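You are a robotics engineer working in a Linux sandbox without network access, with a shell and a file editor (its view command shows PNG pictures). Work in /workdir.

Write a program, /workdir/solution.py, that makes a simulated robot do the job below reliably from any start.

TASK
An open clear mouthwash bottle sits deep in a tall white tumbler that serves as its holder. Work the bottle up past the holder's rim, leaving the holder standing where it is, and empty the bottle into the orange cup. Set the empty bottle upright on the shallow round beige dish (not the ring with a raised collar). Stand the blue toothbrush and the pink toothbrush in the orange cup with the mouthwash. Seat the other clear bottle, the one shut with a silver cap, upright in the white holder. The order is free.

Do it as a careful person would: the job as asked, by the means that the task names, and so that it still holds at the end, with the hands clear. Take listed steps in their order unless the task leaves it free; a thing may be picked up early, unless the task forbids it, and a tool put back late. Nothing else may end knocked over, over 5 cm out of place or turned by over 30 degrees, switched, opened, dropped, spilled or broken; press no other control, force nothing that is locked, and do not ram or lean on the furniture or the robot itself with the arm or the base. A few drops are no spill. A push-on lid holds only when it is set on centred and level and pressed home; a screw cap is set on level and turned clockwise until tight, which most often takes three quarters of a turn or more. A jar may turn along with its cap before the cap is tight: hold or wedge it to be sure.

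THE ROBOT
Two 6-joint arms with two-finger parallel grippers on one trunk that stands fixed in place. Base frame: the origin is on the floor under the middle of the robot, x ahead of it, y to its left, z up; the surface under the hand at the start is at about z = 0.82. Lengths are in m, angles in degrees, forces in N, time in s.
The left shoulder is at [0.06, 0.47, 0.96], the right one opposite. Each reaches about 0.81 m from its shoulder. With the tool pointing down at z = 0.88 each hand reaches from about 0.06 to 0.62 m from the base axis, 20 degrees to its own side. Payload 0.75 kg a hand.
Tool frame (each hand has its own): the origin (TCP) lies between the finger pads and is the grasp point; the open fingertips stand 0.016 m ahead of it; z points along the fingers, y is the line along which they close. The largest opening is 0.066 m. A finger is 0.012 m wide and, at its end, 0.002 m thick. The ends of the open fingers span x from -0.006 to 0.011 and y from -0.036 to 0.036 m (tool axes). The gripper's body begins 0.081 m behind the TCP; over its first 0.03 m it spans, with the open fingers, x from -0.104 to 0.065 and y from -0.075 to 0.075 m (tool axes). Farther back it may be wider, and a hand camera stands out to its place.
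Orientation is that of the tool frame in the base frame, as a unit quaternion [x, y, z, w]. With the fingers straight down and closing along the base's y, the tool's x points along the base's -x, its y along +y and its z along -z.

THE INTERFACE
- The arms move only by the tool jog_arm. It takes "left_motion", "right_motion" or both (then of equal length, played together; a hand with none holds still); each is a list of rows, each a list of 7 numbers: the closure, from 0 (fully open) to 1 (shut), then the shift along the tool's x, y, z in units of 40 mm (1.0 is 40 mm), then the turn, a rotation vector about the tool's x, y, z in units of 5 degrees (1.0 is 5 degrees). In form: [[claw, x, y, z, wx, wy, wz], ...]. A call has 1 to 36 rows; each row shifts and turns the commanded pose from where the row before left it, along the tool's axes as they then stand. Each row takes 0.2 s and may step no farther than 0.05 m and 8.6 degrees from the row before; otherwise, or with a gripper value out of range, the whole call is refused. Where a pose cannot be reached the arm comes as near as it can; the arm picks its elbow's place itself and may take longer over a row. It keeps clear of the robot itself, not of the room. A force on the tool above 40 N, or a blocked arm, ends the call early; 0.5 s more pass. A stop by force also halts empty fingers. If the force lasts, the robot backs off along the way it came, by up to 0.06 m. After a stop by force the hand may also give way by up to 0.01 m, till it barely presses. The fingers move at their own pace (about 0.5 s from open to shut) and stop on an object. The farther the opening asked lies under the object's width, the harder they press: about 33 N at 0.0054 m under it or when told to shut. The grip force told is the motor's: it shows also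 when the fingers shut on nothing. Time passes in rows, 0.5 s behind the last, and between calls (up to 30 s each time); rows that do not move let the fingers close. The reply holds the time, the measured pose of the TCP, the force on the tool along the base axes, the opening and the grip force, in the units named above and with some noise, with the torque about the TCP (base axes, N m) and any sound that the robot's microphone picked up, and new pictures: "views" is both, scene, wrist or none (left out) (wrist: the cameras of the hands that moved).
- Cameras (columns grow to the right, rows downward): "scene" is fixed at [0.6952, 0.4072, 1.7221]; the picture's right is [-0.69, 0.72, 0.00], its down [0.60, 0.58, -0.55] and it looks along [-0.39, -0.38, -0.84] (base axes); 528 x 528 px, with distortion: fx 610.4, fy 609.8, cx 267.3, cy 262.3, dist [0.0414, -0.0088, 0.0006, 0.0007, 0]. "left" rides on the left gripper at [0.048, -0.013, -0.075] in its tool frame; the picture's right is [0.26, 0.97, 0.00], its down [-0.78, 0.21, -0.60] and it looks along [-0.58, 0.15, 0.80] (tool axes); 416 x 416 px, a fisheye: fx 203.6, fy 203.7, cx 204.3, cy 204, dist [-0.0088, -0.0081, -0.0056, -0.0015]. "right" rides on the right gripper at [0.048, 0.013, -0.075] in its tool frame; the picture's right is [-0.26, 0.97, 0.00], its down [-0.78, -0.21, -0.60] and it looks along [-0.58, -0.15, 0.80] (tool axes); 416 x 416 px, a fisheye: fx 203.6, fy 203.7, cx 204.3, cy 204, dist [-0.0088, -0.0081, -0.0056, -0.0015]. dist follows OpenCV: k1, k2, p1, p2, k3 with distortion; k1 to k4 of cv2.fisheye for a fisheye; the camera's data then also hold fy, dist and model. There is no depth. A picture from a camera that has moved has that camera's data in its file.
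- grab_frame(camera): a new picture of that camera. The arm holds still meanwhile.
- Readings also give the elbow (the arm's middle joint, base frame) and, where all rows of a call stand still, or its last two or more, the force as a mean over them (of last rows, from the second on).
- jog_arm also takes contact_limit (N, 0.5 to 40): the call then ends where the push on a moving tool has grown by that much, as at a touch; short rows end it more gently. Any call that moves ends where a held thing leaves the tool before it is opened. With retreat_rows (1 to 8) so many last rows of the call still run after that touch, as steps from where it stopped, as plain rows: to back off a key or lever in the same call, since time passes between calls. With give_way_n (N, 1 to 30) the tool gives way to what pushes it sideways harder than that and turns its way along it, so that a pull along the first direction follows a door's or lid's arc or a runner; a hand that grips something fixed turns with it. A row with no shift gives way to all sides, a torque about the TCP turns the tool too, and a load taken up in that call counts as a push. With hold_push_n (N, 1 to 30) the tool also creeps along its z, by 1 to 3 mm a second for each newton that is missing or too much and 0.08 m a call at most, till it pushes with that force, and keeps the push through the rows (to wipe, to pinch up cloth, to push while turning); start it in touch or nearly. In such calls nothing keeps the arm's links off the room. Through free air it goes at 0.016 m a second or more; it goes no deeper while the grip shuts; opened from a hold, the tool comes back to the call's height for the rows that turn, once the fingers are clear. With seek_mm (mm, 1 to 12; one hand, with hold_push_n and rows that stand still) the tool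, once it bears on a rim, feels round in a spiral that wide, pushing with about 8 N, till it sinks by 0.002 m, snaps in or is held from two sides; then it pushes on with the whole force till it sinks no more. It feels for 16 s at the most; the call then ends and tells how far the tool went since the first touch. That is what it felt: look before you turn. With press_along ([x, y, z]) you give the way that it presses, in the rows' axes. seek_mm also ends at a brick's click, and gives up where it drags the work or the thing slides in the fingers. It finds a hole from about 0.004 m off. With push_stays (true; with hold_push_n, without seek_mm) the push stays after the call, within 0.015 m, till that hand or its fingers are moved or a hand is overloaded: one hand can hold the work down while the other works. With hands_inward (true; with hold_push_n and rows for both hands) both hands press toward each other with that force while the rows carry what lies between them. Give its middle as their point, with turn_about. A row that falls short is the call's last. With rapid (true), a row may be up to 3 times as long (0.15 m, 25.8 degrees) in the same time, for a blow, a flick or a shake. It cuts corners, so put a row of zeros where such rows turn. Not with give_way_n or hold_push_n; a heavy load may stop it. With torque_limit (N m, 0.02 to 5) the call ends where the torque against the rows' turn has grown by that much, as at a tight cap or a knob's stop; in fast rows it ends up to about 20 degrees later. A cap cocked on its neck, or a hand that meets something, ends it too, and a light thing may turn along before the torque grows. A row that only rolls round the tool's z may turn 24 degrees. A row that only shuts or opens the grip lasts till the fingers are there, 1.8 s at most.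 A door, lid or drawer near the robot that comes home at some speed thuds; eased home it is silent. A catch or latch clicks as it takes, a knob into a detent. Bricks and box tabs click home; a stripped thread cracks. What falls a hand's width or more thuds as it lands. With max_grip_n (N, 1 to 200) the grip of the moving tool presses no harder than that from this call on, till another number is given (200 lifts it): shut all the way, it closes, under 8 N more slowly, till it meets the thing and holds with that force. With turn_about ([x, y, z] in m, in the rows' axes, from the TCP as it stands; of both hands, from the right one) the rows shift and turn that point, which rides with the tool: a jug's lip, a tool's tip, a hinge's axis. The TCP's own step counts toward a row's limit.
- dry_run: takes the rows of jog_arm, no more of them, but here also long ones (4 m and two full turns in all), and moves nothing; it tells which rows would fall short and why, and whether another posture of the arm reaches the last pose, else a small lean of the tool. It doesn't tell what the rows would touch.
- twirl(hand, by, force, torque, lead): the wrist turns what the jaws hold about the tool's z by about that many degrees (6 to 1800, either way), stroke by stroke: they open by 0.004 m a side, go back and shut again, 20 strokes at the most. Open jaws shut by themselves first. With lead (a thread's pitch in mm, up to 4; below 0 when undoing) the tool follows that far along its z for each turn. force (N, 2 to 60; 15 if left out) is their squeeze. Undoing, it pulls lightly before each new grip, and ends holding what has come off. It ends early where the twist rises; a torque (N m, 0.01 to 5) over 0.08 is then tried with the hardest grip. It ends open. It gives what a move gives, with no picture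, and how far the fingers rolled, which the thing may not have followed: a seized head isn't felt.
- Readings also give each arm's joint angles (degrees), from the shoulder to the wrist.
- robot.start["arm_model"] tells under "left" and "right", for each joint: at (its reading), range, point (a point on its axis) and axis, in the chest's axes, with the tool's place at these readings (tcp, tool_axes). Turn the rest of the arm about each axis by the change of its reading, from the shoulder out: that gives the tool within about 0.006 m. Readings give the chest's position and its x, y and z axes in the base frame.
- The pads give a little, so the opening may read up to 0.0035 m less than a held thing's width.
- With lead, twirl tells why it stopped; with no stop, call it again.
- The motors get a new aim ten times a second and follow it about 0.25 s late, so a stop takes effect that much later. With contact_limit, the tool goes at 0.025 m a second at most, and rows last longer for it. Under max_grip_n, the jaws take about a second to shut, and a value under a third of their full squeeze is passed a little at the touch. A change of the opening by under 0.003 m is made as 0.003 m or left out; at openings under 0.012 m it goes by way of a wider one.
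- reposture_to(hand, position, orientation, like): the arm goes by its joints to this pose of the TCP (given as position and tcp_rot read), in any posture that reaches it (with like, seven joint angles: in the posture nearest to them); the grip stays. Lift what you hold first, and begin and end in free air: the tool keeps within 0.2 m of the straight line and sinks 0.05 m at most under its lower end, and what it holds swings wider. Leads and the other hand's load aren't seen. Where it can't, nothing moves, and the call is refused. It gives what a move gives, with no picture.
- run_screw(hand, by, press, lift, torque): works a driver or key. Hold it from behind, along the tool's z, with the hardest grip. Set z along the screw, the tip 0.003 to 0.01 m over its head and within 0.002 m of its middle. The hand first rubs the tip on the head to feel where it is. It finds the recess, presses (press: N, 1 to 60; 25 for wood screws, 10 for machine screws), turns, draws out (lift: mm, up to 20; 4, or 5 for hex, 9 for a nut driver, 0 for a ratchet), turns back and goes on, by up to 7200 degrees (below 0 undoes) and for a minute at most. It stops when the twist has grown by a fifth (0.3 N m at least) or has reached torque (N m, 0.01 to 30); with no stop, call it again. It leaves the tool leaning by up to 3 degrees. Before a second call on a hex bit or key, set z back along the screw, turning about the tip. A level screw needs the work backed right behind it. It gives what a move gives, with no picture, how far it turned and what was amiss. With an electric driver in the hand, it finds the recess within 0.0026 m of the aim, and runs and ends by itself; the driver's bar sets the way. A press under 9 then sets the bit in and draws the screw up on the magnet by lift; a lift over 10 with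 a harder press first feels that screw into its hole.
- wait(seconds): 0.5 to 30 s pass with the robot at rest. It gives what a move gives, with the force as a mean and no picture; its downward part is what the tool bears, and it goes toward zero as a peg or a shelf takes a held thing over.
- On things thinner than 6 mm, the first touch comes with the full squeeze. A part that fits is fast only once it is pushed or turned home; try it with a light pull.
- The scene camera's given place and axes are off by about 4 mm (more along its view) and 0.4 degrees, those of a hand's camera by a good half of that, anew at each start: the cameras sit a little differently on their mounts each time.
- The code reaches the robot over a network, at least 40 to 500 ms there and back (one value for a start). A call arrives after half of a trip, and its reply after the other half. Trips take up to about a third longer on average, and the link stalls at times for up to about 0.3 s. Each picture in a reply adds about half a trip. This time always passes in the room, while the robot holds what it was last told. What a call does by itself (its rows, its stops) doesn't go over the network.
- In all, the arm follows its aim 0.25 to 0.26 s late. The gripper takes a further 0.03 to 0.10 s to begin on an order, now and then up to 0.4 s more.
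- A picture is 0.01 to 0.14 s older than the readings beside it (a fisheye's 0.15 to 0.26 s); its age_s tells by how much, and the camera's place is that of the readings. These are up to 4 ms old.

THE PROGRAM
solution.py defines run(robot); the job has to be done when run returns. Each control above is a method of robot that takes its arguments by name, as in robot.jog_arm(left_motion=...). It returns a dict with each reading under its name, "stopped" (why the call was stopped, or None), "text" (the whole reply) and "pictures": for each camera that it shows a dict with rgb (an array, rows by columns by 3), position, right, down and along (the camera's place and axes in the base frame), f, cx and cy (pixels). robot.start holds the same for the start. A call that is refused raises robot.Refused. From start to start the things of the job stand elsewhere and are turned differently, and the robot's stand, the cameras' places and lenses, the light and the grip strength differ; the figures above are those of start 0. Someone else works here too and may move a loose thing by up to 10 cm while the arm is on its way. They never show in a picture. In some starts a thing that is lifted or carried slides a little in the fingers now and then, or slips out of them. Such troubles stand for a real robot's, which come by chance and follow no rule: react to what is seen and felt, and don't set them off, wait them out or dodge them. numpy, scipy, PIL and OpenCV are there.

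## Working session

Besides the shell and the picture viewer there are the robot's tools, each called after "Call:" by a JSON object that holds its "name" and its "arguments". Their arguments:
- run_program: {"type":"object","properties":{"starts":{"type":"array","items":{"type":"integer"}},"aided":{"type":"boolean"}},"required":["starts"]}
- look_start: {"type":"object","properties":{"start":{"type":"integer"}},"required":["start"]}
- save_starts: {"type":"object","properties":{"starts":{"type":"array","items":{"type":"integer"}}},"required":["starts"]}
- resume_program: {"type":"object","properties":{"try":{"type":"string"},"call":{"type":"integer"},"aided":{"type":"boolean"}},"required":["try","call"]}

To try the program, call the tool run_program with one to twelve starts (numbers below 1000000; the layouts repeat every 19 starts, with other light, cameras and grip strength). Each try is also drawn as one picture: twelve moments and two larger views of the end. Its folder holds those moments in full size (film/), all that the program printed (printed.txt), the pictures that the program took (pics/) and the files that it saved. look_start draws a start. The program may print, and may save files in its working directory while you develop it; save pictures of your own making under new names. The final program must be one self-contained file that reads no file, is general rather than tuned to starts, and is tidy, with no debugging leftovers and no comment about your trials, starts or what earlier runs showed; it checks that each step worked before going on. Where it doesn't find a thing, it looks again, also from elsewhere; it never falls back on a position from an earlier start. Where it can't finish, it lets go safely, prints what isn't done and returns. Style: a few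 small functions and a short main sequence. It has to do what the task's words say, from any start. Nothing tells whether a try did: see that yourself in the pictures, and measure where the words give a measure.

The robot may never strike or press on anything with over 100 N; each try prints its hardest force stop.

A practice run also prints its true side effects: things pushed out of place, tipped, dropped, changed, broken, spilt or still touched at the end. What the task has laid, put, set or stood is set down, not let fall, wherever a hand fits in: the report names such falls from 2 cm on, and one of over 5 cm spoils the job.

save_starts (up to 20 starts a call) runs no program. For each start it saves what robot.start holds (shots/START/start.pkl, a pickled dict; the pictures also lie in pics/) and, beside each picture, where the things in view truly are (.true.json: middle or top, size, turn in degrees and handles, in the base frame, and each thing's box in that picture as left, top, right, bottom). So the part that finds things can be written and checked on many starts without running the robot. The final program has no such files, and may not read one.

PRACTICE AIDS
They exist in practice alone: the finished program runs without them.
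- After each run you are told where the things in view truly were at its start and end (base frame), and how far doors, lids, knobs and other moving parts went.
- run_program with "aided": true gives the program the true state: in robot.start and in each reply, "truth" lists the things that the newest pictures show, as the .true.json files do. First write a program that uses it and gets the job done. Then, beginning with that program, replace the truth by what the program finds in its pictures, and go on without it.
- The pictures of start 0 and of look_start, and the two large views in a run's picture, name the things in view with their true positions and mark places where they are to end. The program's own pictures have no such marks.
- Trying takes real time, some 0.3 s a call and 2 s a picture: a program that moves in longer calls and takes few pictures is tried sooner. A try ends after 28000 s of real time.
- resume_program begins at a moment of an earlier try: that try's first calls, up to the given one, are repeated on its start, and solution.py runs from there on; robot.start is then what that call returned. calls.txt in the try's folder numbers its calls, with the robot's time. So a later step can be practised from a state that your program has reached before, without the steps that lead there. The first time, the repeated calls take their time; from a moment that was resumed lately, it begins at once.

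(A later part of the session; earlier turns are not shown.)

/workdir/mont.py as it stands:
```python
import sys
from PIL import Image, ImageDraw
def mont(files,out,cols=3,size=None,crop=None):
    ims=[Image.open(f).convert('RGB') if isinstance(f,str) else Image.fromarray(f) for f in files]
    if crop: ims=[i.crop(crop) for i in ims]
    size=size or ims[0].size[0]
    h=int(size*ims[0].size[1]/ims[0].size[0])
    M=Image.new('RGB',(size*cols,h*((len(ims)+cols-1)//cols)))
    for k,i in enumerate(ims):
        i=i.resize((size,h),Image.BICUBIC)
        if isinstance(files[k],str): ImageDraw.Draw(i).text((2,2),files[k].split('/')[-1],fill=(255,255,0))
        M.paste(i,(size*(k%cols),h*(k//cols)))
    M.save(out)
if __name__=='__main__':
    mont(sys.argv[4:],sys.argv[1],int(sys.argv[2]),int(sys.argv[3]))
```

```bash
cd /workdir; cat src/b_see.py
```

```text
# ---------------------------------------------------------------- seeing

# Round things: their parts as (colour channel, profile of radius and height above the foot).
# A profile of one point is a ring; with a negative radius it is the edge of a hole.
BLUER, REDDER, DARKER, BRIGHT_RING, GREY_RING, FINGER = range(6)
SHAPES = {
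    "cup": [(REDDER, [(0.0314, 0.0), (0.0395, 0.090)])],
    "holder": [(BLUER, [(0.028, 0.025), (0.0362, 0.098)]), (BRIGHT_RING, [(0.0346, 0.0975)])],
    "dish": [(BLUER, [(0.044, 0.0), (0.050, 0.017)]), (BRIGHT_RING, [(0.048, 0.0155)])],
    "bottle": [(BLUER, [(-0.0103, 0.122)]), (BRIGHT_RING, [(0.012, 0.122)])],
    "capped": [(DARKER, [(0.0134, 0.125)])],
    "held": [(BLUER, [(0.022, 0.0), (0.024, 0.003), (0.024, 0.105)]), (GREY_RING, [(0.012, 0.122)])],
}
# Corners of an open finger's outline near its tip, and the hand cameras' mounts (tool frame).
FINGER_OUTLINE = np.array([[0.0146, 0.0447, -0.010], [0.0095, 0.033, 0.016],
                           [-0.0007, 0.033, 0.016], [-0.0125, 0.036, -0.020]])
MOUNT = {side: (np.array([0.0478, 0.0127 * s, -0.075]), turn_z(14.83 * s) @ turn_y(-36.67) @ turn_z(90))
         for side, s in (("right", 1), ("left", -1))}
# Likely size of a camera's errors: shift (m), turn (rad) and its arm's joint offsets (degrees).
ERROR_SIZE = {"scene": np.r_[[0.005] * 3, [0.006] * 3],
              "right": np.r_[[0.002] * 3, [0.003] * 3, 1.5, 1.5, 1.5, 3, 3, 3]}
ERROR_SIZE["left"] = ERROR_SIZE["right"]

SEEN, FAINT = 0.55, 0.35  # the share of a thing's outline that has to show; the same where it is expected

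Edges = namedtuple("Edges", "points pixels normals")
Sighting = namedtuple("Sighting", "view name foot support edges")
Hold = namedtuple("Hold", "pitch foot")  # the hand's pitch with the bottle upright; its foot in the tool frame


class View:
    """One picture, where it was taken from, and its colours as they differ from the wood."""

    def __init__(self, reply, camera, errors):
        self.camera, self.errors, self.picture = camera, errors, reply["pictures"][camera]
        self.joints = None if camera == "scene" else read_joints(reply, camera)
        self.rgb = cv2.GaussianBlur(self.picture["rgb"].astype(np.float32), (0, 0), 0.6)
        red, green, blue = cv2.split(self.rgb)
        spots = self.project(table_grid(*WORK_AREA, 0.008))
        wood = np.array([sample(plane, spots) for plane in (red, green, blue)])
        wood = wood[:, (wood[0] > 70) & (wood[0] > wood[2])]
        self.wood = np.median(wood / wood[0], axis=1) if wood.size else np.array([1, 0.88, 0.7])
        self.washed_out = wood.size > 0 and np.median(wood[2]) > 235
        light = cv2.GaussianBlur(red, (0, 0), 8) + 30
        dark = -self.rgb.mean(axis=2) / light / 4
        ring = 1.5 * (blue - cv2.GaussianBlur(blue, (0, 0), 1.5)) / (cv2.GaussianBlur(blue, (0, 0), 6) + 30)
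        band = 1.5 * cv2.GaussianBlur(cv2.morphologyEx(blue, cv2.MORPH_BLACKHAT, np.ones((9, 9))), (0, 0), 1.2) / light
        bluer = (blue - self.wood[2] * red) / light
        planes = [bluer, -bluer if self.washed_out else (self.wood[1] * red - green) / light, dark, ring, band]
        self.channels = [np.where(blind_parts(self.rgb), np.nan, plane) for plane in planes] + [dark]

    def mount(self, errors):
        """The camera's place and axes on its hand, or in the room for the scene camera."""
        if self.joints is None:
            eye = np.array(self.picture["position"])
            axes = np.column_stack([self.picture[key] for key in ("right", "down", "along")])
        else:
            eye, axes = MOUNT[self.camera]
        return eye + errors[:3], Rotation.from_rotvec(errors[3:6]).as_matrix() @ axes

    def pose(self, errors=None):
        """The camera's place and axes in the room."""
        errors = self.errors[self.camera] if errors is None else errors
        eye, axes = self.mount(errors)
        if self.joints is None:
            return eye, axes
        position, tool = forward(self.camera, self.joints + errors[6:])
        return position + tool @ eye, tool @ axes

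    def project(self, points, pose=None):
        eye, axes = pose or self.pose()
        x, y, z = np.moveaxis((points - eye) @ axes, -1, 0)
        k = self.picture["dist"]
        if self.picture["model"] == "fisheye":
            radius = np.hypot(x, y) + 1e-12
            angle = np.minimum(np.arctan2(radius, z), 1.45)
            scale = angle * np.polyval([*k[::-1], 1], angle ** 2) / radius
            x, y = x * scale, y * scale
        else:
            x, y = x / np.maximum(z, 1e-3), y / np.maximum(z, 1e-3)
            square = np.minimum(x * x + y * y, 2)
            scale = np.polyval([k[4], k[1], k[0], 1], square)
            x, y = (x * scale + 2 * k[2] * x * y + k[3] * (square + 2 * x * x),
                    y * scale + 2 * k[3] * x * y + k[2] * (square + 2 * y * y))
        return np.stack([self.picture["cx"] + self.picture["f"] * x, self.picture["cy"] + self.picture["fy"] * y], -1)


def blind_parts(rgb):
    """The black that reaches in from the picture's edge: its corners, the fingers, the arms."""
    black = np.pad(rgb.max(axis=2) < 35, 1, constant_values=True).astype(np.uint8)
    labels = cv2.connectedComponents(black)[1]
    return cv2.dilate((labels == labels[0, 0]).astype(np.uint8), np.ones((5, 5)))[1:-1, 1:-1] > 0


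def sample(plane, pixels):
    return map_coordinates(plane, [pixels[..., 1], pixels[..., 0]], order=1, cval=np.nan)


def table_grid(low, high, step, height=TABLE):
    x, y = np.meshgrid(np.arange(low[0], high[0], step), np.arange(low[1], high[1], step), indexing="ij")
    return np.stack([x, y, np.full_like(x, height)], -1)


def unit(vectors):
    return vectors / np.linalg.norm(vectors, axis=-1, keepdims=True)


def part_outline(profile, eye):
    """Outline of a convex round part seen from eye: radius, height, angle and outward normal."""
    if len(profile) == 1:
        return np.array([(*profile[0], a, 1, 0) for a in np.linspace(0, 2 * np.pi, 36, endpoint=False)])
    corners = np.array([(0, profile[0][1]), *profile, (0, profile[-1][1])])
    sides = np.diff(corners, axis=0)
    normals = unit(sides[:, ::-1] * [1, -1])
    distance = np.hypot(eye[0], eye[1]) + 1e-9
    lean = normals[:, 1] * eye[2] - (normals * corners[:-1]).sum(axis=1)
    rows = []
    for k in range(1, len(sides)):
        angles = np.linspace(0, 2 * np.pi, int(16 + 700 * corners[k, 0]), endpoint=False)
        below, above = (normals[j, 0] * distance * np.cos(angles) + lean[j] for j in (k - 1, k))
        rim = below * above < 0
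        normal = unit(np.outer(np.abs(above[rim]), normals[k - 1]) + np.outer(np.abs(below[rim]), normals[k]))
        rows += [(*corners[k], a, *n) for a, n in zip(angles[rim], normal)]
        if abs(lean[k]) < normals[k, 0] * distance:
            angle = np.arccos(-lean[k] / (normals[k, 0] * distance))
            shown = np.linalg.norm(np.cross(unit(eye), UP)) * np.linalg.norm(sides[k])
            count = int(np.ceil(shown / 0.006))
            rows += [(*(corners[k] + (i + 0.5) / count * sides[k]), a, *normals[k])
                     for i in range(count) for a in (angle, -angle)]
    return np.array(rows)


def outline(name, eye):
    """Points (from the foot), outward normals and channels of a thing's outline seen from eye."""
    parts = [(channel, part_outline(profile, eye)) for channel, profile in SHAPES[name]]
    radius, height, angle, out, up = np.vstack([rows for _, rows in parts]).T
    angle = angle + np.arctan2(eye[1], eye[0])
    cos, sin = np.cos(angle), np.sin(angle)
    return (np.column_stack([radius * cos, radius * sin, height]), np.column_stack([out * cos, out * sin, up]),
            np.concatenate([np.full(len(rows), channel) for channel, rows in parts]))


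def contrast(view, channels, inside, outside):
    """How much each outline point stands out as it should; points lie along the first axis."""
    result = np.zeros(inside.shape[:-1])
    for channel in set(channels):
        mine, plane = channels == channel, view.channels[channel]
        a, b = inside[mine], outside[mine]
        if channel in (BRIGHT_RING, GREY_RING):
            result[mine] = np.max([sample(plane, a + t * (b - a)) for t in (0.25, 0.5, 0.75)], axis=0)
        else:
            result[mine] = sample(plane, a) - sample(plane, b)
    return np.nan_to_num(result)


def match(view, name, feet, pose=None):
    """How well the picture shows the thing at each foot position of a grid."""
    pose = pose or view.pose()
    scores = np.zeros(feet.shape[:2])
    for i, j in itertools.product(range(0, feet.shape[0], 14), range(0, feet.shape[1], 14)):
        block = feet[i:i + 14, j:j + 14]
        points, normals, channels = outline(name, pose[0] - block.mean(axis=(0, 1)))
        inside, outside = (view.project((points + gap * normals)[::2, None, None] + block, pose)
                           for gap in (-0.003, 0.003))
        scores[i:i + 14, j:j + 14] = np.tanh(contrast(view, channels[::2], inside, outside) / 0.07).mean(axis=0)
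    return scores


def trace(view, points, tangents, channels, pose, reach):
    """The strongest edge within reach pixels of each outline point, and which are clear ones."""
    pixels = view.project(points, pose)
    along = unit(view.project(points + 1e-4 * tangents, pose) - pixels)
    normals = along[:, ::-1] * [-1, 1]
    steps = np.arange(-reach, reach + 0.1, 0.25)
    line = pixels[:, None] + steps[:, None] * normals[:, None]
    strength = np.mean([contrast(view, channels, line + (k * along - normals)[:, None],
                                 line + (k * along + normals)[:, None]) for k in (-1, 0, 1)], axis=0)
    best, peak = strength.argmax(axis=1), strength.max(axis=1)
    weight = (strength - 0.7 * peak[:, None]).clip(0) * (np.abs(steps - steps[best, None]) < 1.6) + 1e-12
    shift = (weight * steps).sum(axis=1) / weight.sum(axis=1)
    clear = (peak > 0.02) & (best > 0) & (best < len(steps) - 1)
    return Edges(points[clear], (pixels + shift[:, None] * normals)[clear], normals[clear])


def misfit(view, edges, pose, foot=0):
    """Distance in pixels from each traced edge to its outline point."""
    return ((view.project(edges.points + foot, pose) - edges.pixels) * edges.normals).sum(axis=1)


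def robust_fit(misses, x, likely, doubt, rounds=8):
    """The x that makes most misses (pixels) small while it stays near the likely one."""
    for _ in range(rounds):
        miss = misses(x)
        if not miss.size:
            break
        slopes = np.column_stack([misses(x + step) - miss for step in 1e-3 * np.diag(doubt)]) * 1e3
        weighted = slopes.T / (1 + (miss / max(0.6, 1.5 * np.median(np.abs(miss)))) ** 2)
        x = x - np.linalg.solve(weighted @ slopes + np.eye(len(x)), weighted @ miss + (x - likely) / doubt) * doubt
    return x


def measure(view, name, foot, height_doubt=0.001):
    """Fit the thing's outline to the picture, starting from a foot within a few millimetres."""
    pose, first = view.pose(), foot
    pixel = np.linalg.norm(foot + 0.05 * UP - pose[0]) / view.picture["f"]
    for reach in (0.005, 0.003, 0.002):
        points, normals, channels = outline(name, pose[0] - foot)
        tangents = unit(np.cross(points + foot - pose[0], normals))
        edges = trace(view, points + foot, -tangents, channels, pose, max(round(reach / pixel), 2))
        edges = edges._replace(points=edges.points - foot)
        foot = robust_fit(lambda f: misfit(view, edges, pose, f), foot, first, [0.02, 0.02, height_doubt])
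    good = np.abs(misfit(view, edges, pose, foot)) < 0.9
    return Sighting(view, name, foot, good.sum() / len(points), Edges(*(column[good] for column in edges)))


def search(views, name, low, high, height=TABLE, taken=()):
    """The foot position within a rectangle, and off the taken places, that the views agree on."""
    feet = table_grid(low, high, 0.004, height)
    scores = np.sum([match(view, name, feet).clip(0) ** 2 for view in views], axis=0)
    for place in taken:
        scores[np.linalg.norm((feet - place)[..., :2], axis=-1) < 0.05] = -1
    return feet[np.unravel_index(scores.argmax(), scores.shape)]


def sight(view, name, near):
    """The thing as this view shows it close to a place."""
    return measure(view, name, search([view], name, near[:2] - 0.016, near[:2] + 0.017, near[2]))


def find(views, name, taken, height=TABLE):
    """The foot of a thing that at least two views show at the same place; None if there is none."""
    foot = search(views, name, *WORK_AREA, height, taken)
    feet = [s.foot[:2] for s in (measure(view, name, foot) for view in views) if s.support > SEEN]
    return np.r_[np.median(feet, axis=0), TABLE] if len(feet) >= 2 else None


def find_hold(view):
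    """How the open bottle sits in a side grip, fitted from several first guesses; None if unseen."""
    eye, axes = view.mount(view.errors[view.camera])

    def from_foot(x):
        """The camera as seen from the bottle, given the bottle's foot and the hand's pitch."""
        return facing(0, x[3]) @ eye - x[:3], facing(0, x[3]) @ axes

    fits = []
    for pitch, top in itertools.product(range(-2, 27, 4), (0.06, 0.08, 0.1)):
        ahead, below = np.meshgrid(np.arange(-0.008, 0.009, 0.002), top + np.arange(0, 0.027, 0.002))
        feet = np.stack([ahead, 0 * ahead, -below], -1)
        scores = match(view, "held", feet, from_foot(np.r_[0, 0, 0, pitch]))
        x = first = np.r_[feet.reshape(-1, 3)[scores.argmax()], pitch]
        for reach in (12, 6, 3):
            points, normals, channels = outline("held", from_foot(x)[0])
            edges = trace(view, points, unit(np.cross(normals, points - from_foot(x)[0])), channels, from_foot(x), reach)
            x = robust_fit(lambda y: misfit(view, edges, from_foot(y)), x, first, [0.005, 0.002, 0.005, 5], rounds=4)
        fits.append((np.sum(np.abs(misfit(view, edges, from_foot(x))) < 1.5) / len(points), *x))
    support, *foot, pitch = max(fits)
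    return Hold(pitch, facing(0, pitch).T @ foot) if support > 0.45 else None


def holds_liquid(view, cup):
    """Whether a look from above shows a pale surface in the cup rather than its orange floor."""
    pixels = view.project(cup + [turn_z(a) @ [r, 0, 0.09] for r in (0.008, 0.016, 0.024) for a in range(0, 360, 15)])
    red, _, blue = (sample(plane, pixels) for plane in cv2.split(view.rgb / view.wood))
    return np.mean(blue / (red + 10) > 0.5) > 0.15


def finger_edges(view):
    """The outline of the open fingers in a hand camera's picture (points in the tool frame)."""
    rows = [(a + t * (b - a), s * (b - a)) for s in (1, -1)
            for a, b, count in zip(FINGER_OUTLINE[:-1] * [1, s, 1], FINGER_OUTLINE[1:] * [1, s, 1], (8, 3, 8))
            for t in np.linspace(0, 1, count + 2)[1:-1]]
    points, tangents = (np.array(column) for column in zip(*rows))
    errors = np.zeros(6)
    for reach in (10, 5, 2):
        edges = trace(view, points, unit(tangents), np.full(len(points), FINGER), view.mount(errors), reach)
        errors = robust_fit(lambda e: misfit(view, edges, view.mount(e)), errors, 0, 3 * ERROR_SIZE["right"][:6])
    return edges


def fit_errors(sightings, fingers, errors):
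    """Put right the cameras' and joints' errors so that all sightings and finger outlines agree."""
    names = sorted({s.name for s in sightings})
    places = [np.median([s.foot[:2] for s in sightings if s.name == name], axis=0) for name in names]
    cuts = np.cumsum([len(size) for size in ERROR_SIZE.values()])

    def misses(x):
        *parts, xy = np.split(x, cuts)
        trial = dict(zip(ERROR_SIZE, parts))
        feet = {name: np.r_[place, TABLE] for name, place in zip(names, xy.reshape(-1, 2))}
        poses = {view: view.pose(trial[view.camera]) for view in {s.view for s in sightings}}
        return np.concatenate([misfit(s.view, s.edges, poses[s.view], feet[s.name]) for s in sightings]
                              + [3 * misfit(view, edges, view.mount(trial[view.camera])) for view, edges in fingers])

    doubt = np.concatenate([*ERROR_SIZE.values(), np.ones(2 * len(names))]) / 3
    x = robust_fit(misses, np.concatenate([*errors.values(), *places]), np.r_[np.zeros(cuts[-1]), np.ravel(places)],
                   doubt, rounds=15)
    errors.update(zip(ERROR_SIZE, np.split(x, cuts)))
    return {name: np.r_[place, TABLE] for name, place in zip(names, x[cuts[-1]:].reshape(-1, 2))}


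def calibrate(views, errors):
    """Work out the errors, first by the cup, which each view finds alone, then by all round things."""
    fingers = [(view, finger_edges(view)) for view in views if view.camera != "scene"]
    cup = search(views, "cup", *WORK_AREA)[:2]
    sightings = [measure(view, "cup", search([view], "cup", cup - 0.055, cup + 0.055), 0.02) for view in views]
    fit_errors([s for s in sightings if s.support > SEEN], fingers, errors)
    feet = {name: search(views, name, *WORK_AREA) for name in ("cup", "holder", "dish", "capped")}
    for _ in range(2):
        sightings = [measure(view, name, foot, 0.003) for view in views for name, foot in feet.items()]
        sightings = [s for s in sightings if s.support > (FAINT if s.view.washed_out else SEEN)]
        feet = fit_errors(sightings, fingers, errors)
    seen = Counter(s.view.camera for s in sightings)
    if min(seen["left"], seen["right"]) < 6:
        raise Trouble("the pictures of the table don't agree")


def tint(view, colour, points):
    """How much the picture shows a toothbrush's colour at points in the room."""
    pixels = view.project(points)
    red, green, blue = (np.log(np.nan_to_num(sample(plane, pixels)) + 12) for plane in cv2.split(view.rgb / view.wood))
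    if colour == "blue":
        return blue - (red + green) / 2 - 0.25
    return np.minimum(np.minimum(red, blue) - green, red - blue + 0.33)


def find_lying_brush(view, colour):
    """The end of a lying toothbrush's handle and its direction toward the head; None if unseen."""
    grid = table_grid(*BRUSH_AREA, 0.001, TABLE + 0.005)
    shade = cv2.GaussianBlur(tint(view, colour, grid), (0, 0), 1)
    count, labels, stats, _ = cv2.connectedComponentsWithStats((shade > 0.12).astype(np.uint8))
    for label in sorted(range(1, count), key=lambda k: -stats[k, cv2.CC_STAT_AREA])[:12]:
        points, weights = grid[labels == label], shade[labels == label] - 0.1
        middle = np.average(points, axis=0, weights=weights)
        spreads, directions = np.linalg.eigh((points - middle).T * weights @ (points - middle) / weights.sum())
        if 0.085 < np.ptp(points @ directions[:, 2]) < 0.175 and spreads[1] < 0.0045 ** 2:
            # The thick handle outweighs the thin neck, so only the neck reaches far from the middle.
            beyond = np.outer(np.linspace(0.065, 0.08, 8), directions[:, 2])
            neck = np.mean(tint(view, colour, middle + beyond) - tint(view, colour, middle - beyond))
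            if abs(neck) > 0.08:
                way = np.sign(neck) * directions[:, 2]
                return middle + ((points - middle) @ way).min() * way, way
    return None


def find_standing_brush(view, colour, cup):
    """Points along a toothbrush that leans in the cup, taken from the cup's foot; None if unseen."""
    ends, rims = np.array([(turn_z(lean + skew) @ [-0.024, 0, 0.008], turn_z(lean) @ [0.033, 0, 0.092])
                           for lean in range(0, 360, 2) for skew in range(-80, 81, 8)]).swapaxes(0, 1)
    shafts = ends + np.linspace(0, 0.145, 30)[:, None, None] * unit(rims - ends)
    shown = (tint(view, colour, cup + shafts[14:]) / 0.2).clip(0, 1).mean(axis=0)
    return shafts[:, shown.argmax()] if shown.max() > 0.6 else None
```

```bash
cd /workdir; cat src/a_kin.py src/c_arm.py
```

```text
"""Empty the mouthwash into the cup, stand the toothbrushes in it and swap the two bottles.

The arms' readings are some degrees off, so the robot first works out its joint offsets and
camera mounts from its own pictures. Everything after that is planned in the corrected frame,
and each thing is measured again from close by just before it is touched.
Lengths are in metres, angles in degrees.
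"""
import itertools
from collections import Counter, namedtuple
from functools import partial

import cv2
import numpy as np
from scipy.ndimage import map_coordinates
from scipy.spatial.transform import Rotation

TABLE = 0.82
WORK_AREA = (np.array([0.17, -0.52]), np.array([0.56, 0.44]))
BRUSH_AREA = (np.array([0.15, -0.2]), np.array([0.56, 0.52]))
UP = np.array([0.0, 0.0, 1.0])


class Trouble(Exception):
    """A step did not go as it should."""


# ---------------------------------------------------------------- kinematics

SHOULDER = {"right": np.array([0.06, -0.47, 0.96]), "left": np.array([0.06, 0.47, 0.96])}
JOINT_SIGN = {"right": np.ones(6), "left": np.array([-1, 1, 1, -1, 1, -1])}
JOINT_LOW = np.array([-175, -104, 2, -175, -105, -175])
JOINT_HIGH = np.array([175, 70, 178, 175, 126, 175])
UPPER_ARM, FOREARM, HAND_LENGTH = np.array([0.06, 0.0, 0.3]), 0.3, 0.2


def turn_y(angle):
    c, s = np.cos(np.radians(angle)), np.sin(np.radians(angle))
    return np.array([[c, 0, s], [0, 1, 0], [-s, 0, c]])


def turn_z(angle):
    c, s = np.cos(np.radians(angle)), np.sin(np.radians(angle))
    return np.array([[c, -s, 0], [s, c, 0], [0, 0, 1]])


def facing(heading, pitch, roll=0):
    """Tool axes with the fingers toward a heading, pitched down from level and then rolled."""
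    return turn_z(heading) @ turn_y(90 + pitch) @ turn_z(roll)


def heading_of(vector):
    return np.degrees(np.arctan2(vector[1], vector[0]))


def raised(pose, height):
    return pose[0] + height * UP, pose[1]


def drawn_back(pose, distance):
    return pose[0] - distance * pose[1][:, 2], pose[1]


def forward(side, q):
    """Position and axes of the tool at the joint angles q."""
    upper = turn_z(q[0]) @ turn_y(q[1])
    fore = upper @ turn_y(q[2])
    axes = fore @ turn_z(q[3]) @ turn_y(q[4]) @ turn_z(q[5])
    return SHOULDER[side] + upper @ UPPER_ARM + FOREARM * fore[:, 2] + HAND_LENGTH * axes[:, 2], axes


def postures(side, position, axes):
    """The joint angles that reach a pose, with the wrist bent down and up; none if too far."""
    wrist = position - HAND_LENGTH * axes[:, 2] - SHOULDER[side]
    span, upper = np.linalg.norm(wrist), np.linalg.norm(UPPER_ARM)
    if not 0.05 < span < upper + FOREARM:
        return []
    crank = np.arctan2(UPPER_ARM[0], UPPER_ARM[2])
    at_shoulder = np.arccos((upper ** 2 + span ** 2 - FOREARM ** 2) / (2 * upper * span))
    at_elbow = np.arccos((upper ** 2 + FOREARM ** 2 - span ** 2) / (2 * upper * FOREARM))
    arm = [heading_of(wrist), np.degrees(np.arccos(wrist[2] / span) - at_shoulder - crank),
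           np.degrees(np.pi - at_elbow + crank)]
    w = (turn_z(arm[0]) @ turn_y(arm[1] + arm[2])).T @ axes
    return [np.r_[arm, np.degrees([np.arctan2(s * w[1, 2], s * w[0, 2]), s * np.arccos(w[2, 2].clip(-1, 1)),
                                   np.arctan2(s * w[2, 1], -s * w[2, 0])])] for s in (1, -1)]


def joint_path(side, poses, q):
    """Joint angles along the poses, going on smoothly from q; None if that can't be done."""
    path = []
    for pose in poses:
        options = [p for p in postures(side, *pose) if np.abs(p - q).max() < 30]
        if not options:
            return None
        q = options[0]
        path.append(q)


def joint_room(path):
    """Least distance of a path from the joints' ends and from the straight, singular wrist."""
    path = np.atleast_2d(path)
    return min((path - JOINT_LOW).min(), (JOINT_HIGH - path).min(), np.abs(path[:, 4]).min() - 8)


def posture(side, pose):
    """The joint angles that reach a pose with the most room to spare."""
    best = max(postures(side, *pose), key=joint_room, default=None)
    if best is None or joint_room(best) < 2:
        raise Trouble(f"the {side} arm can't reach there")
    return best


def eased(count):
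    """Fractions of a move that starts and ends gently."""
    t = np.linspace(0, 1, int(np.ceil(max(count, 1))) + 1)[1:]
    return t - 0.1 * np.sin(2 * np.pi * t)


def straight(*corners, step=0.018):
    """Poses along straight lines through the corner poses, the first one left out."""
    poses = []
    for (p0, r0), (p1, r1) in zip(corners, corners[1:]):
        turn = Rotation.from_matrix(r0.T @ r1).as_rotvec()
        count = max(np.linalg.norm(p1 - p0) / step, np.degrees(np.linalg.norm(turn)) / 4)
        poses += [(p0 + t * (p1 - p0), r0 @ Rotation.from_rotvec(t * turn).as_matrix()) for t in eased(count)]
    return poses


def along(points, step):
    """Points along a line of points, starting and ending gently, the first one left out."""
    lengths = np.r_[0, np.cumsum(np.linalg.norm(np.diff(points, axis=0), axis=1))]
    marks = lengths[-1] * eased(lengths[-1] / step)
    return np.column_stack([np.interp(marks, lengths, column) for column in np.transpose(points)])


def read_joints(reply, side):
    """The motors' angles, taken from the tool's pose, which is given more finely."""
    coarse = np.delete(reply[side + "_joint angles"], 2) * JOINT_SIGN[side]
    axes = Rotation.from_quat(reply[side + "_tcp_rot"]).as_matrix()
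    fine = joint_path(side, [(np.array(reply[side + "_position"]), axes)], coarse)
    return coarse if fine is None else coarse + (fine[0] - coarse).clip(-0.3, 0.3)


# ---------------------------------------------------------------- moving

FRICTION = np.array([0.12, 0.45, 0.33, 0.2, 0.28, 0.15])  # how far an unloaded joint trails its aim
SAG_PER_NM = np.array([0.0, 0.165, 0.085, 0.8, 0.27, 0.8])
PARKED = np.array([0.0, -15, 95, 0, 75, 0])

Held = namedtuple("Held", "name width taken_at")


def sag(side, q):
    """How far each joint gives under the arm's own weight."""
    def energy(angles):
        position, axes = forward(side, angles)
        return 8.0 * (turn_y(angles[1]) @ UPPER_ARM)[2] + 14.0 * position[2] - 8.9 * HAND_LENGTH * axes[2, 2]

    return SAG_PER_NM * np.array([energy(q) - energy(q + step) for step in np.eye(6)]) / np.radians(1)


class Arm:
    """One arm, steered by its true joint angles."""

    def __init__(self, robot, side, errors):
        self.robot, self.side, self.errors = robot, side, errors
        self.closure, self.held, self.dropped = 0.0, None, set()
        self.lead, self.trim = np.zeros(6), np.zeros(6)
        self.note(robot.start)
        self.aim, self.sent = self.joints, forward(side, self.read)

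    def note(self, reply):
        self.reply, self.read = reply, read_joints(reply, self.side)

    @property
    def joints(self):
        return self.read + self.errors[self.side][6:]

    @property
    def pose(self):
        return forward(self.side, self.joints)

    @property
    def target(self):
        return forward(self.side, self.aim)

    @property
    def width(self):
        return self.reply[self.side + "_width"]

    def order(self, q):
        """The joint angles to ask for so that the arm comes to q."""
        self.lead = np.clip(self.lead + 10 * (q - self.aim), -1, 1)
        self.aim, give = q, sag(self.side, q)
        return q - self.errors[self.side][6:] - give + self.lead * (FRICTION + np.abs(give) / 2) + self.trim

    def travel(self, q):
        """Go through free air to the joint angles q."""
        start, self.trim = self.aim, np.zeros(6)
        asked = self.order(q)
        position, axes = forward(self.side, asked)
        try:
            self.note(self.robot.reposture_to(
                hand=self.side, position=position.tolist(), orientation=Rotation.from_matrix(axes).as_quat().tolist(),
                like=np.insert(asked * JOINT_SIGN[self.side], 2, 0).tolist()))
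            self.sent = position, axes
        except self.robot.Refused:
            self.aim = start
            self.follow(start + np.outer(eased(np.abs(q - start).max() / 4), q - start))
        self.check()

    def follow(self, path, views="none"):
        """Jog along a path of joint angles."""
        rows = []
        for q in path:
            (p0, r0), (p1, r1) = self.sent, forward(self.side, self.order(q))
            turn = Rotation.from_matrix(r0.T @ r1).as_rotvec()
            count = int(max(np.linalg.norm(p1 - p0) / 0.045, np.degrees(np.linalg.norm(turn)) / 8)) + 1
            for k in range(count):
                axes = r0 @ Rotation.from_rotvec(turn * k / count).as_matrix()
                rows.append([self.closure, *(axes.T @ (p1 - p0) / count / 0.04), *(np.degrees(turn) / count / 5)])
            self.sent = p1, r1
        for chunk in np.array_split(np.array(rows), (len(rows) + 35) // 36):
            self.note(self.robot.jog_arm(**{self.side + "_motion": chunk.tolist()}, views=views))
            self.check()

    def check(self):
        """Raise if the last call was cut short or the fingers have lost what they held."""
        lost = self.held and abs(self.width - self.held.width) > 0.005
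        if lost:
            self.dropped.add(self.held.name)
            self.held = None
        if self.reply["stopped"] or any("out of reach" in key for key in self.reply):
            self.aim, self.sent, self.lead = self.joints, forward(self.side, self.read), np.zeros(6)
            raise Trouble(f"the {self.side} arm was stopped: {self.reply['stopped'] or 'out of reach'}")
        if lost:
            raise Trouble(f"the {self.side} hand lost its hold")

    def settle(self, within=0.0025):
        """Take out what is left between the aim and the readings."""
        goal = self.aim
        for _ in range(3):
            if np.linalg.norm(self.target[0] - self.pose[0]) < within:
                return
            miss = goal - self.joints
            self.trim = np.clip(self.trim + miss * np.where(miss * self.lead > 0, 0.9, 0.3), -1, 1)
            self.aim = self.joints
            self.follow([goal] * 2)

    def run_through(self, poses):
        path = joint_path(self.side, poses, self.aim)
        if path is None or joint_room(path) < 0:
            raise Trouble(f"the {self.side} arm can't go that way")
        self.follow(path)

    def move(self, *corners, step=0.018):
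        """Go along straight lines through the corner poses."""
        self.run_through(straight(self.target, *corners, step=step))

    def grip(self, name, width):
        """Shut the fingers on a thing that should be about this wide; tell whether it is."""
        self.closure = 1.0
        self.follow([self.aim] * 2)
        if abs(self.width - width) < 0.003:
            self.held = Held(name, self.width, self.aim)
            self.dropped.discard(name)
        return self.held is not None

    def release(self, closure=0.0):
        self.closure, self.held = closure, None
        self.follow([self.aim] * 2)

    def touch_down(self, pose, above, step=0.003):
        """Sink from above a pose in small steps till the hand no longer follows, then stop pushing."""
        self.move(raised(pose, above + 0.015), step=0.012)
        self.settle()
        self.move(raised(pose, above), step=0.006)
        for height in np.arange(above, -0.012, -step) - step:
            before = self.pose[0][2]
            self.move(raised(pose, height))
            if before - self.pose[0][2] < 0.3 * step and self.pose[0][2] - self.target[0][2] > step:
                self.follow([self.joints])
                return
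        raise Trouble(f"the {self.side} hand found nothing to rest on")

    def back_off(self):
        """Open the fingers unless they hold something, and rise clear of the things."""
        if not self.held:
            self.release()
        for _ in range(7):
            path = joint_path(self.side, straight(self.target, raised(self.target, 0.04), step=0.01), self.aim)
            if self.target[0][2] > TABLE + 0.26 or path is None or joint_room(path) < 0:
                return
            self.follow(path)

    def put_back(self):
        """Set what is held down where it was taken."""
        _, width, q = self.held
        pose = forward(self.side, q)
        self.travel(joint_path(self.side, straight(pose, raised(pose, 0.16)), q)[-1])
        self.touch_down(pose, 0.02)
        self.release(max(0.6 - width / 0.04, 0))
        self.move(raised(self.target, 0.03), step=0.01)

    def look(self):
        self.follow([self.aim], views="wrist")
        return View(self.reply, self.side, self.errors)


def viewpoint(side, target, distance, pitch, swing=0, roll=0):
    """Joint angles that show the target above the fingers; swing turns the hand off the arm's plane."""
    for pitch in range(pitch, 30, -5):
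        axes = facing(heading_of(target - SHOULDER[side]) + swing, pitch, roll)
        position = target - axes @ (MOUNT[side][0] + distance * np.array([-0.2, 0, 0.98]))
        for q in postures(side, position, axes):
            if joint_room(q) > 4:
                return q
    raise Trouble(f"the {side} hand can't look there")
```

```bash
cd /workdir; cat src/d_plan.py src/z_dev.py; cat lg.py pv.py tl.py; grep -H hold runs/015_*/notes.txt | grep -v holder
```

```text
# ---------------------------------------------------------------- planning

def box(*spans):
    """Points that fill a box."""
    return np.array(list(itertools.product(*(np.linspace(a, b, int((b - a) / 0.022) + 2) for a, b in spans))))


# The gripper's rail, its two camera housings, the wrist and the open fingers (tool frame).
HAND = np.vstack([box((-0.035, 0.035), (-0.075, 0.075), (-0.105, -0.081)),
                  box((-0.104, -0.05), (-0.024, 0.024), (-0.125, -0.081)),
                  box((0.04, 0.065), (-0.03, 0.03), (-0.1, -0.075)),
                  box((-0.03, 0.03), (-0.03, 0.03), (-0.23, -0.12)),
                  box((-0.025, 0.025), (-0.07, 0.07), (-0.08, -0.06))])
FINGERS = np.array([[0.005, s * y, z] for s in (1, -1) for y, z in ((0.036, 0.016), (0.047, -0.01), (0.06, -0.035))])
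PINCH = np.array([0.004, 0.0, 0.009])  # where the fingertips hold a small thing
BULK = {"cup": (0.04, 0.09), "holder": (0.037, 0.098), "dish": (0.05, 0.017),  # radius and height
        "bottle": (0.024, 0.138), "capped": (0.024, 0.126)}

# The open bottle as it is held from the side for pouring (tool frame).
SIDE_PITCH = 10
BOTTLE_AXIS = facing(0, SIDE_PITCH).T @ UP
SIDE_HOLD = Hold(SIDE_PITCH, -0.078 * BOTTLE_AXIS)
MOUTH = SIDE_HOLD.foot + BULK["bottle"][1] * BOTTLE_AXIS
HELD_BOTTLE = np.array([MOUTH + facing(0, SIDE_PITCH).T @ turn_z(angle) @ [radius, 0, -depth]
                        for depth, radius in ((0, 0.013), *((d, 0.024) for d in np.linspace(0.033, 0.138, 5)))
                        for angle in range(0, 360, 45)])


def posed(point, axes, held=PINCH):
    """The tool's pose that brings a point of the tool frame to a point in the room."""
    return point - axes @ held, axes


def swept(poses, points):
    return np.concatenate([position + points @ axes.T for position, axes in poses])


def crowding(poses, points, feet):
    """How near points that ride on the tool come to the things and the clutter; infinite if too near."""
    cloud = swept(poses, points)
    gaps = [cloud[:, 2] - TABLE - np.where(cloud[:, 0] > 0.5, 0.045, 0.005)]
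    for name, foot in feet.items():
        radius, height = BULK[name]
        beside = np.linalg.norm((cloud - foot)[:, :2], axis=1) - radius
        gaps.append(np.hypot(beside.clip(0), (cloud[:, 2] - foot[2] - height).clip(0)))
    gaps = np.min(gaps, axis=1)
    return np.exp(-gaps / 0.015).sum() if gaps.min() > 0.005 else np.inf


def strain(path):
    """How long a joint path is and how near it comes to the joints' ends; infinite if too near."""
    if path is None or joint_room(path) < 3:
        return np.inf
    steps = np.abs(np.diff(path, axis=0))
    return np.exp(-joint_room(path) / 7) + steps.sum() / 4000 + (steps.max() / 25) ** 2


def cheapest(options, what):
    """What follows the cost in the option that costs least."""
    cost, *best = min(options, key=lambda option: option[0], default=(np.inf,))
    if cost == np.inf:
        raise Trouble(f"there is no room to {what}")
    return best


def ways(side, corners, points, feet):
    """Cost and joint path of each posture in which the arm can go through the corner poses."""
    poses = [corners[0]] + straight(*corners, step=0.03)
    paths = [joint_path(side, poses, q) for q in postures(side, *corners[0])]
    return [(strain(path) + crowding(poses, points, feet), path) for path in paths if path is not None]


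def side_grasp(foot, heading, hold=SIDE_HOLD):
    """Poses to take the standing bottle from the side: high behind it, behind it, round it, lifted."""
    grasp = posed(foot, facing(heading, hold.pitch), hold.foot)
    behind = drawn_back(grasp, 0.06)
    return raised(behind, 0.165), behind, grasp, raised(grasp, 0.16)


def pouring(cup, heading, way):
    """Poses that tip the bottle over the cup by rolling the hand, slowly while it flows."""
    poses = []
    for roll in np.r_[0:60:4, 60:161:2]:
        axes = facing(heading, np.interp(roll, [0, 70], [SIDE_PITCH, 27]), way * roll)
        lean = axes @ BOTTLE_AXIS
        tilt = np.degrees(np.arccos(lean[2].clip(-1, 1)))
        height = np.interp(tilt, [0, 30, 55, 90, 135], [0.205, 0.14, 0.078, 0.044, 0.037])
        back = np.interp(tilt, [55, 90, 135], [0.02, 0.015, 0.003]) / max(np.linalg.norm(lean[:2]), 0.3)
        poses.append(posed(cup + (BULK["cup"][1] + height) * UP - back * lean * [1, 1, 0], axes, MOUTH))
    return poses


def pour_options(feet):
    """The ways to pour that crowd the other things least, as that cost, heading and sense of roll."""
    options = []
    for swing, way in itertools.product(range(-60, 61, 12), (1, -1)):
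        heading = heading_of(feet["cup"] - SHOULDER["right"]) + swing
        poses = pouring(feet["cup"], heading, way)[::3]
        options.append((sum(crowding(poses, points, feet) for points in (HAND, FINGERS, HELD_BOTTLE)), heading, way))
    return sorted(options)[:14]


def pours_from(q, cup, options):
    """These ways to pour, with the strain of getting there from the joint angles q added."""
    for cost, heading, way in options:
        poses = pouring(cup, heading, way)
        yield cost + strain(joint_path("right", straight(forward("right", q), poses[0]) + poses[::2], q)), heading, way


def side_grasps(foot, feet, hold=SIDE_HOLD):
    """Cost, heading and joint path of each way to take the bottle from the side, or to leave it so."""
    return [(cost, heading, path) for heading in heading_of(foot - SHOULDER["right"]) + np.arange(-60, 61, 10)
            for cost, path in ways("right", side_grasp(foot, heading, hold), np.vstack([HAND, FINGERS]), feet)
            if cost < np.inf]


def best_side_grasp(foot, feet):
    """Heading and joint path of the side grasp that also leaves a good way to pour."""
    pours = pour_options(feet)
    return cheapest([(cost + min(pours_from(path[-1], feet["cup"], pours))[0], heading, path)
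                     for cost, heading, path in side_grasps(foot, feet)], "take the bottle from the side and pour")


def over(point, pitch):
    """The right hand's pose to pinch at a point from above."""
    return posed(point, facing(heading_of(point - SHOULDER["right"]), pitch))


def low_route(start, goal, feet):
    """Foot positions that keep a carried bottle as low as the other things allow, from start to goal."""
    t, routes = np.linspace(0, 1, 41)[:, None], []
    aside = turn_z(heading_of(goal - start)) @ [0, 1, 0]
    for bow in np.arange(-0.15, 0.16, 0.03):
        route = start + t * (goal - start) + bow * np.sin(np.pi * t) * aside
        route[:, 2] = TABLE + np.where(route[:, 0] > 0.47, 0.07, 0.04)
        for name, foot in feet.items():
            gap = np.linalg.norm((route - foot)[:, :2], axis=1) - BULK[name][0] - BULK["bottle"][0]
            route[:, 2] = np.maximum(route[:, 2], foot[2] + BULK[name][1] + 0.022 - 3 * (gap - 0.015).clip(0))
        lengths = np.linalg.norm(np.diff(route, axis=0), axis=1)
        if route[:, 0].min() > min(0.22, start[0], goal[0]) - 0.001:
            routes.append((lengths @ (route[1:, 2] - TABLE) ** 2, route))
    return cheapest(routes, "carry the bottle")[0]


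def carrying_pitch(points):
    """The steepest pitch at which the right hand reaches all these points."""
    for pitch in range(75, 40, -5):
        arms = [postures("right", *over(point, pitch))[:1] for point in points]
        if all(q and joint_room(q) > 10 and q[0][2] > 35 for q in arms):
            return pitch
    raise Trouble("the right arm can't reach there")


BRUSH_PITCH, BRUSH_GRIP = 65, 0.088  # how the hand leans over a brush; grip's distance from its end
BRUSH_AXIS = facing(0, BRUSH_PITCH).T @ [-1, 0, 0]
BRUSH_END = np.array([0.005, 0.0, 0.011]) - BRUSH_GRIP * BRUSH_AXIS
HELD_BRUSH = np.vstack([BRUSH_END + np.outer(np.linspace(0, 0.15, 16), BRUSH_AXIS),
                        [[0.005, s * y, z] for s in (1, -1) for y, z in ((0.004, 0.014), (0.012, -0.005))]])


def brush_insertion(cup, heading, aside):
    """Poses to stand the held brush in the cup, head up: seeing the cup, over it, at its rim, on its floor."""
    axes = facing(heading, 47, 180)
    ends = (-0.15, -0.03, 0.16), (-0.005, aside, 0.175), (-0.005, aside, 0.1), (-0.014, aside, 0.011)
    return [posed(cup + turn_z(heading) @ end, axes, BRUSH_END) for end in ends]


def best_insertion(feet, shafts):
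    """Heading, sideways offset and joint path of the roomiest way to bring a brush into the cup."""
    options = []
    for swing, aside in itertools.product(range(-70, 71, 10), (-0.013, 0.013)):
        heading = heading_of(feet["cup"] - SHOULDER["left"]) + swing
        corners = brush_insertion(feet["cup"], heading, aside)
        cloud = swept(straight(*corners, step=0.008), np.vstack([HAND, HELD_BRUSH])) - feet["cup"]
        rubbing = sum(20 * np.exp(-np.linalg.norm(cloud[:, None] - shaft, axis=2).min() / 0.004) for shaft in shafts)
        options += [(cost + rubbing, heading, aside, path) for cost, path in ways("left", corners, HAND, feet)]
    return cheapest(options, "bring a brush into the cup")


import pickle, traceback
np.set_printoptions(precision=2, suppress=True, linewidth=200)


class Logged:
    def __init__(self, robot):
        self._r, self.start, self.Refused, self.log = robot, robot.start, robot.Refused, []

    def __getattr__(self, name):
        def call(**k):
            try:
                r = getattr(self._r, name)(**k)
            except self._r.Refused as e:
                print('refused', name, e)
                self.log.append((name, k, str(e)))
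                raise
            self.log.append((name, k, r))
            return r
        return call


_run = run
W = [None]
def _n(): return len(W[0].log)
_notes = []
def _say(*a): _notes.append(f"{_n()} " + " ".join(map(str, a)))
def _wrap(name, show):
    f = globals()[name]
    def g(*a, **k):
        r = f(*a, **k); _say(show(a, r)); return r
    globals()[name] = g
_wrap('sight', lambda a, r: f'{a[0].camera[0]} {a[1]} {((r.foot - a[2]) * 1000).round(1)} s{r.support:.2f}')
_wrap('find', lambda a, r: f'find {a[1]} {r if r is None else (r[:2] * 1000).round()}')
_wrap('find_hold', lambda a, r: f'hold {r and (round(r.pitch), (facing(0, r.pitch) @ r.foot * 1000).round())}')
_wrap('holds_liquid', lambda a, r: f'liquid {r}')
def _after(name):
    f = getattr(Arm, name)
    def g(self, *a, **k):
        r = f(self, *a, **k); _say(name, self.width, ((self.pose[0] - (a[0] if name == 'touch_down' else self.target)[0]) * 1000).round(1)); return r
    setattr(Arm, name, g)
_after('grip'); _after('release'); _after('touch_down')
_print = print
def print(*a):
    _say(*a); _print(_n(), *a)


def run(robot):
    w = W[0] = Logged(robot)
    try:
        _run(w)
    except Exception:
        print(traceback.format_exc()[-500:])
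    pickle.dump((robot.start, w.log), open('log.pkl', 'wb'))
    open('notes.txt', 'w').write('\n'.join(_notes) + '\n')
"""lg.py run from to side: per-call aim/read"""
import sys,glob,numpy as np,replay,dev
d=glob.glob(f'/workdir/runs/{sys.argv[1]}*')[0]; a,b=int(sys.argv[2]),int(sys.argv[3])
m,R,rec=replay.replay(d)
for r in rec:
    if a<=r['i']<=b:
        s=r['side']; rp=R.L[r['i']-1]; p=m.forward(s,r['q'])[0]
        print(r['i'],s[0],r['call'][:3],len(rp[1].get(s+'_motion',[])),'p',(p*1000).round(),'miss',((p-m.forward(s,r['aim'])[0])*1000).round(1),'F',rp[2][s+'_force'],'w',r['w'],r['lead'][1:3].round(1),'STOP' if rp[2]['stopped'] else '')
"""pv.py run out cols size item... ; item = 133r / 133s / 133l, optional :x0,y0,x1,y1"""
import sys,pickle,glob,numpy as np
from mont import mont
from PIL import Image, ImageDraw
s,L=pickle.load(open(glob.glob(f'/workdir/runs/{sys.argv[1]}*/log.pkl')[0],'rb')); ims=[]; size=int(sys.argv[4]); box={}
for it in sys.argv[5:]:
    k,*b=it.split(':'); c={'r':'right','l':'left','s':'scene'}[k[-1]]
    if b: box[c]=tuple(map(int,b[0].split(',')))
    im=Image.fromarray(L[int(k[:-1])-1][2]['pictures'][c]['rgb'])
    if c in box: im=im.crop(box[c])
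    im=im.resize((size,size),Image.BICUBIC); ImageDraw.Draw(im).text((5,5),k,fill=(255,255,0)); ims.append(np.array(im))
mont(ims,sys.argv[2],int(sys.argv[3]),size)
"""truth log: tl.py run name-substring [from to]"""
import sys,pickle,glob,numpy as np
s,L=pickle.load(open(glob.glob(f'/workdir/runs/{sys.argv[1]}*/log.pkl')[0],'rb')); last={}
a,b=(int(sys.argv[3]),int(sys.argv[4])) if len(sys.argv)>3 else (0,9999)
for i,(n,k,r) in enumerate(L,1):
    if not isinstance(r,dict) or not a<=i<=b: continue
    for t in r.get('truth',[]):
        if any(w in t['name'] for w in sys.argv[2].split(',')) and 'centre' in t and 'size' in t:
            d={k:v for k,v in t.items() if k not in('name','size','box','boxes','yaw','foot_top_z','pixels')}; key=t['name']+str(t.get('colour',''))
            if str(d) not in last.setdefault(key,[])[-2:]: print(i,t['name'],*d.values()); last[key].append(str(d))
runs/015_start29/notes.txt:86 hold (12, array([  7.,  -0., -96.]))
runs/015_start29/notes.txt:89 hold (12, array([  7.,  -0., -96.]))
runs/015_start29/notes.txt:91 hold (18, array([   7.,    0., -101.]))
runs/015_start29/notes.txt:93 hold (15, array([   6.,   -0., -101.]))
runs/015_start29/notes.txt:103 hold (17, array([   8.,   -0., -103.]))
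runs/015_start36/notes.txt:86 hold (10, array([  0.,  -1., -76.]))
runs/015_start36/notes.txt:89 hold (10, array([  1.,  -1., -76.]))
runs/015_start36/notes.txt:91 hold (9, array([  0.,  -0., -75.]))
runs/015_start36/notes.txt:93 hold (10, array([  0.,  -1., -75.]))
runs/015_start36/notes.txt:102 hold (11, array([  1.,  -0., -77.]))
runs/015_start45/notes.txt:90 hold (10, array([  1.,  -1., -76.]))
runs/015_start45/notes.txt:93 hold (11, array([  2.,  -1., -76.]))
runs/015_start45/notes.txt:97 hold (10, array([  1.,  -1., -76.]))
runs/015_start45/notes.txt:99 hold (10, array([  1.,  -0., -76.]))
runs/015_start45/notes.txt:108 hold (11, array([ -0.,  -1., -76.]))
runs/015_start47/notes.txt:89 hold (10, array([  1.,  -0., -77.]))
runs/015_start47/notes.txt:92 hold (10, array([  1.,  -0., -76.]))
runs/015_start47/notes.txt:94 hold (10, array([  1.,  -0., -76.]))
runs/015_start47/notes.txt:96 hold (12, array([  1.,  -1., -77.]))
runs/015_start47/notes.txt:105 hold (11, array([  1.,  -1., -77.]))
runs/015_start48/notes.txt:86 hold (11, array([  2.,  -0., -76.]))
runs/015_start48/notes.txt:89 hold (11, array([  2.,  -0., -75.]))
runs/015_start48/notes.txt:91 hold (10, array([  2.,  -0., -74.]))
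runs/015_start48/notes.txt:93 hold (10, array([  2.,  -0., -75.]))
runs/015_start48/notes.txt:103 hold (13, array([  3.,  -0., -77.]))
runs/015_start49/notes.txt:173 hold (12, array([ -0.,  -0., -79.]))
runs/015_start49/notes.txt:176 hold (11, array([  1.,  -1., -78.]))
runs/015_start49/notes.txt:178 hold (11, array([  1.,  -1., -77.]))
runs/015_start49/notes.txt:180 hold (11, array([  1.,  -1., -78.]))
runs/015_start49/notes.txt:189 hold (11, array([ -2.,  -0., -74.]))
runs/015_start50/notes.txt:87 hold (10, array([  0.,  -0., -76.]))
runs/015_start50/notes.txt:90 hold (10, array([ -0.,  -0., -76.]))
runs/015_start50/notes.txt:92 hold (10, array([  0.,  -0., -75.]))
runs/015_start50/notes.txt:94 hold (11, array([ -0.,  -0., -76.]))
runs/015_start50/notes.txt:104 hold (17, array([ -2.,  -0., -77.]))
```

```bash
cd /workdir; cat slides.py | head -40; python slides.py 'runs/015_*' 2>&1 | tail -40; cat runs/015_start49/notes.txt | head -60
```

```text
"""where the held thing sits in the tool frame, by call"""
import pickle,glob,numpy as np,dev,cal,sys
m=dev.lib()
for d in sorted(glob.glob(f'runs/{sys.argv[1]}')):
    s,L=pickle.load(open(d+'/log.pkl','rb'))
    try: e=cal.errors(m,d)
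    except Exception: continue
    out=[]; ref={}
    for i,(n,k,r) in enumerate(L,1):
        if not isinstance(r,dict): continue
        for side in ('right','left'):
            if side+'_grip_force' not in r: continue
            if r[side+'_grip_force']<15: ref.pop(side,None); continue
            p,R=m.forward(side,m.read_joints(r,side)+e[side][6:])
            c=[(np.linalg.norm(t['centre']-p),t['name'][:5],R.T@(t['centre']-p)) for t in r.get('truth',[]) if 'size' in t and 'centre' in t and t['name'] in (('mouthwash bottle','face toner bottle') if side=='right' else ('toothbrush',))]
            if not c: continue
            dd,nm,loc=min(c,key=lambda x:x[0])
            if dd>.13: continue
            if side in ref and ref[side][0]==nm:
                if np.linalg.norm(loc-ref[side][1])>.009: out.append(f'{i}:{nm}{((loc-ref[side][1])*1000).round()}'); ref[side]=nm,loc
            else: ref[side]=nm,loc
    print(d[5:],*out)
1 release 0.066 [ 0.2 -0.1  0.1]
2 release 0.066 [-0.4 -0.3  0.1]
29 find cup [349.  24.]
29 find holder [ 327. -119.]
29 find dish [ 313. -259.]
29 find capped [ 356. -372.]
29 find bottle None
32 r holder [-0.7  0.2  0.2] s0.98
34 r holder [ 0.4 -0.6  0.9] s0.93
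36 grip 0.0225 [0.1 0.2 0.8]
38 r holder [-0.5 -0.1  0.8] s0.86
41 r dish [-0.  -0.3 -0.3] s0.83
50 touch_down 0.0217 [2.1 1.  0.9]
51 release 0.0655 [ 0.1 -0.3  0.8]
53 r bottle [ 3.3  1.  -0.4] s0.99
56 r capped [ 1.5 -1.1 -0.1] s0.86
58 r capped [-8.4 -0.3 -0.2] s0.36
58 Trouble: the capped bottle is not where it should be.
59 release 0.066 [-4.6  1.2  2.5]
60 release 0.0655 [-0.5 -0.5 -1.8]
90 find cup [349.  23.]
90 find holder [ 327. -119.]
90 find dish [ 313. -259.]
90 find capped [ 356. -373.]
90 find bottle [ 317. -258.]
93 r capped [ 1.1 -0.4 -0.2] s0.83
95 r capped [-7.7 -0.1 -0.3] s0.36
95 Trouble: the capped bottle is not where it should be.
96 release 0.066 [-3.9 -0.   0.3]
97 release 0.0655 [-0.6  1.1 -1.4]
127 find cup [349.  23.]
127 find holder [ 327. -119.]
127 find dish [ 313. -258.]
127 find capped [ 356. -372.]
127 find bottle [ 317. -258.]
130 r capped [ 1.  -1.2 -0.1] s0.83
132 r capped [-0.2  0.1  0.3] s0.33
132 Trouble: the capped bottle is not where it should be.
133 release 0.066 [-3.6  0.2 -0.2]
134 release 0.0655 [ 0.2 -0.9  0.5]
164 find cup [349.  23.]
164 find holder [ 327. -119.]
164 find dish [ 313. -259.]
164 find capped [ 355. -373.]
164 find bottle [ 317. -258.]
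167 r bottle [-0.9 -0.1 -0.6] s0.76
171 grip 0.0455 [-0.   1.  -1.2]
173 hold (12, array([ -0.,  -0., -79.]))
175 l cup [-1.8  0.7 -1.2] s1.00
176 hold (11, array([  1.,  -1., -78.]))
178 hold (11, array([  1.,  -1., -77.]))
180 hold (11, array([  1.,  -1., -78.]))
186 refused reposture_to it found no way there; nothing moved
189 hold (11, array([ -2.,  -0., -74.]))
189 r dish [ 0.2 -0.1  0.1] s0.62
199 touch_down 0.0437 [0.7 4.1 1.5]
200 release 0.0658 [0.6 1.8 2.5]
203 r bottle [1.6 3.2 0. ] s0.81
206 l cup [ 0.3  1.6 -0.2] s0.88
206 liquid True
```

```bash
cd /workdir; python pv.py 015_start49 /tmp/a.png 3 416 55r 58r 95r 2>&1 | tail -3; grep -n "" runs/015_start49/calls.txt | sed -n 50,60p | cut -c1-150
```

```text
    im=Image.fromarray(L[int(k[:-1])-1][2]['pictures'][c]['rgb'])
                       ~~~~~~~~~~~~~~~~~~~~~~~~~~~~~~~^^^
KeyError: 'right'
50:50 97.2 s jog_arm
51:51 98.6 s jog_arm
52:52 101.3 s jog_arm
53:53 102.2 s jog_arm
54:54 103.6 s reposture_to
55:55 104.5 s jog_arm
56:56 105.3 s jog_arm
57:57 107.3 s jog_arm
58:58 108.2 s jog_arm
59:59 109.3 s jog_arm
60:60 110.4 s jog_arm
```

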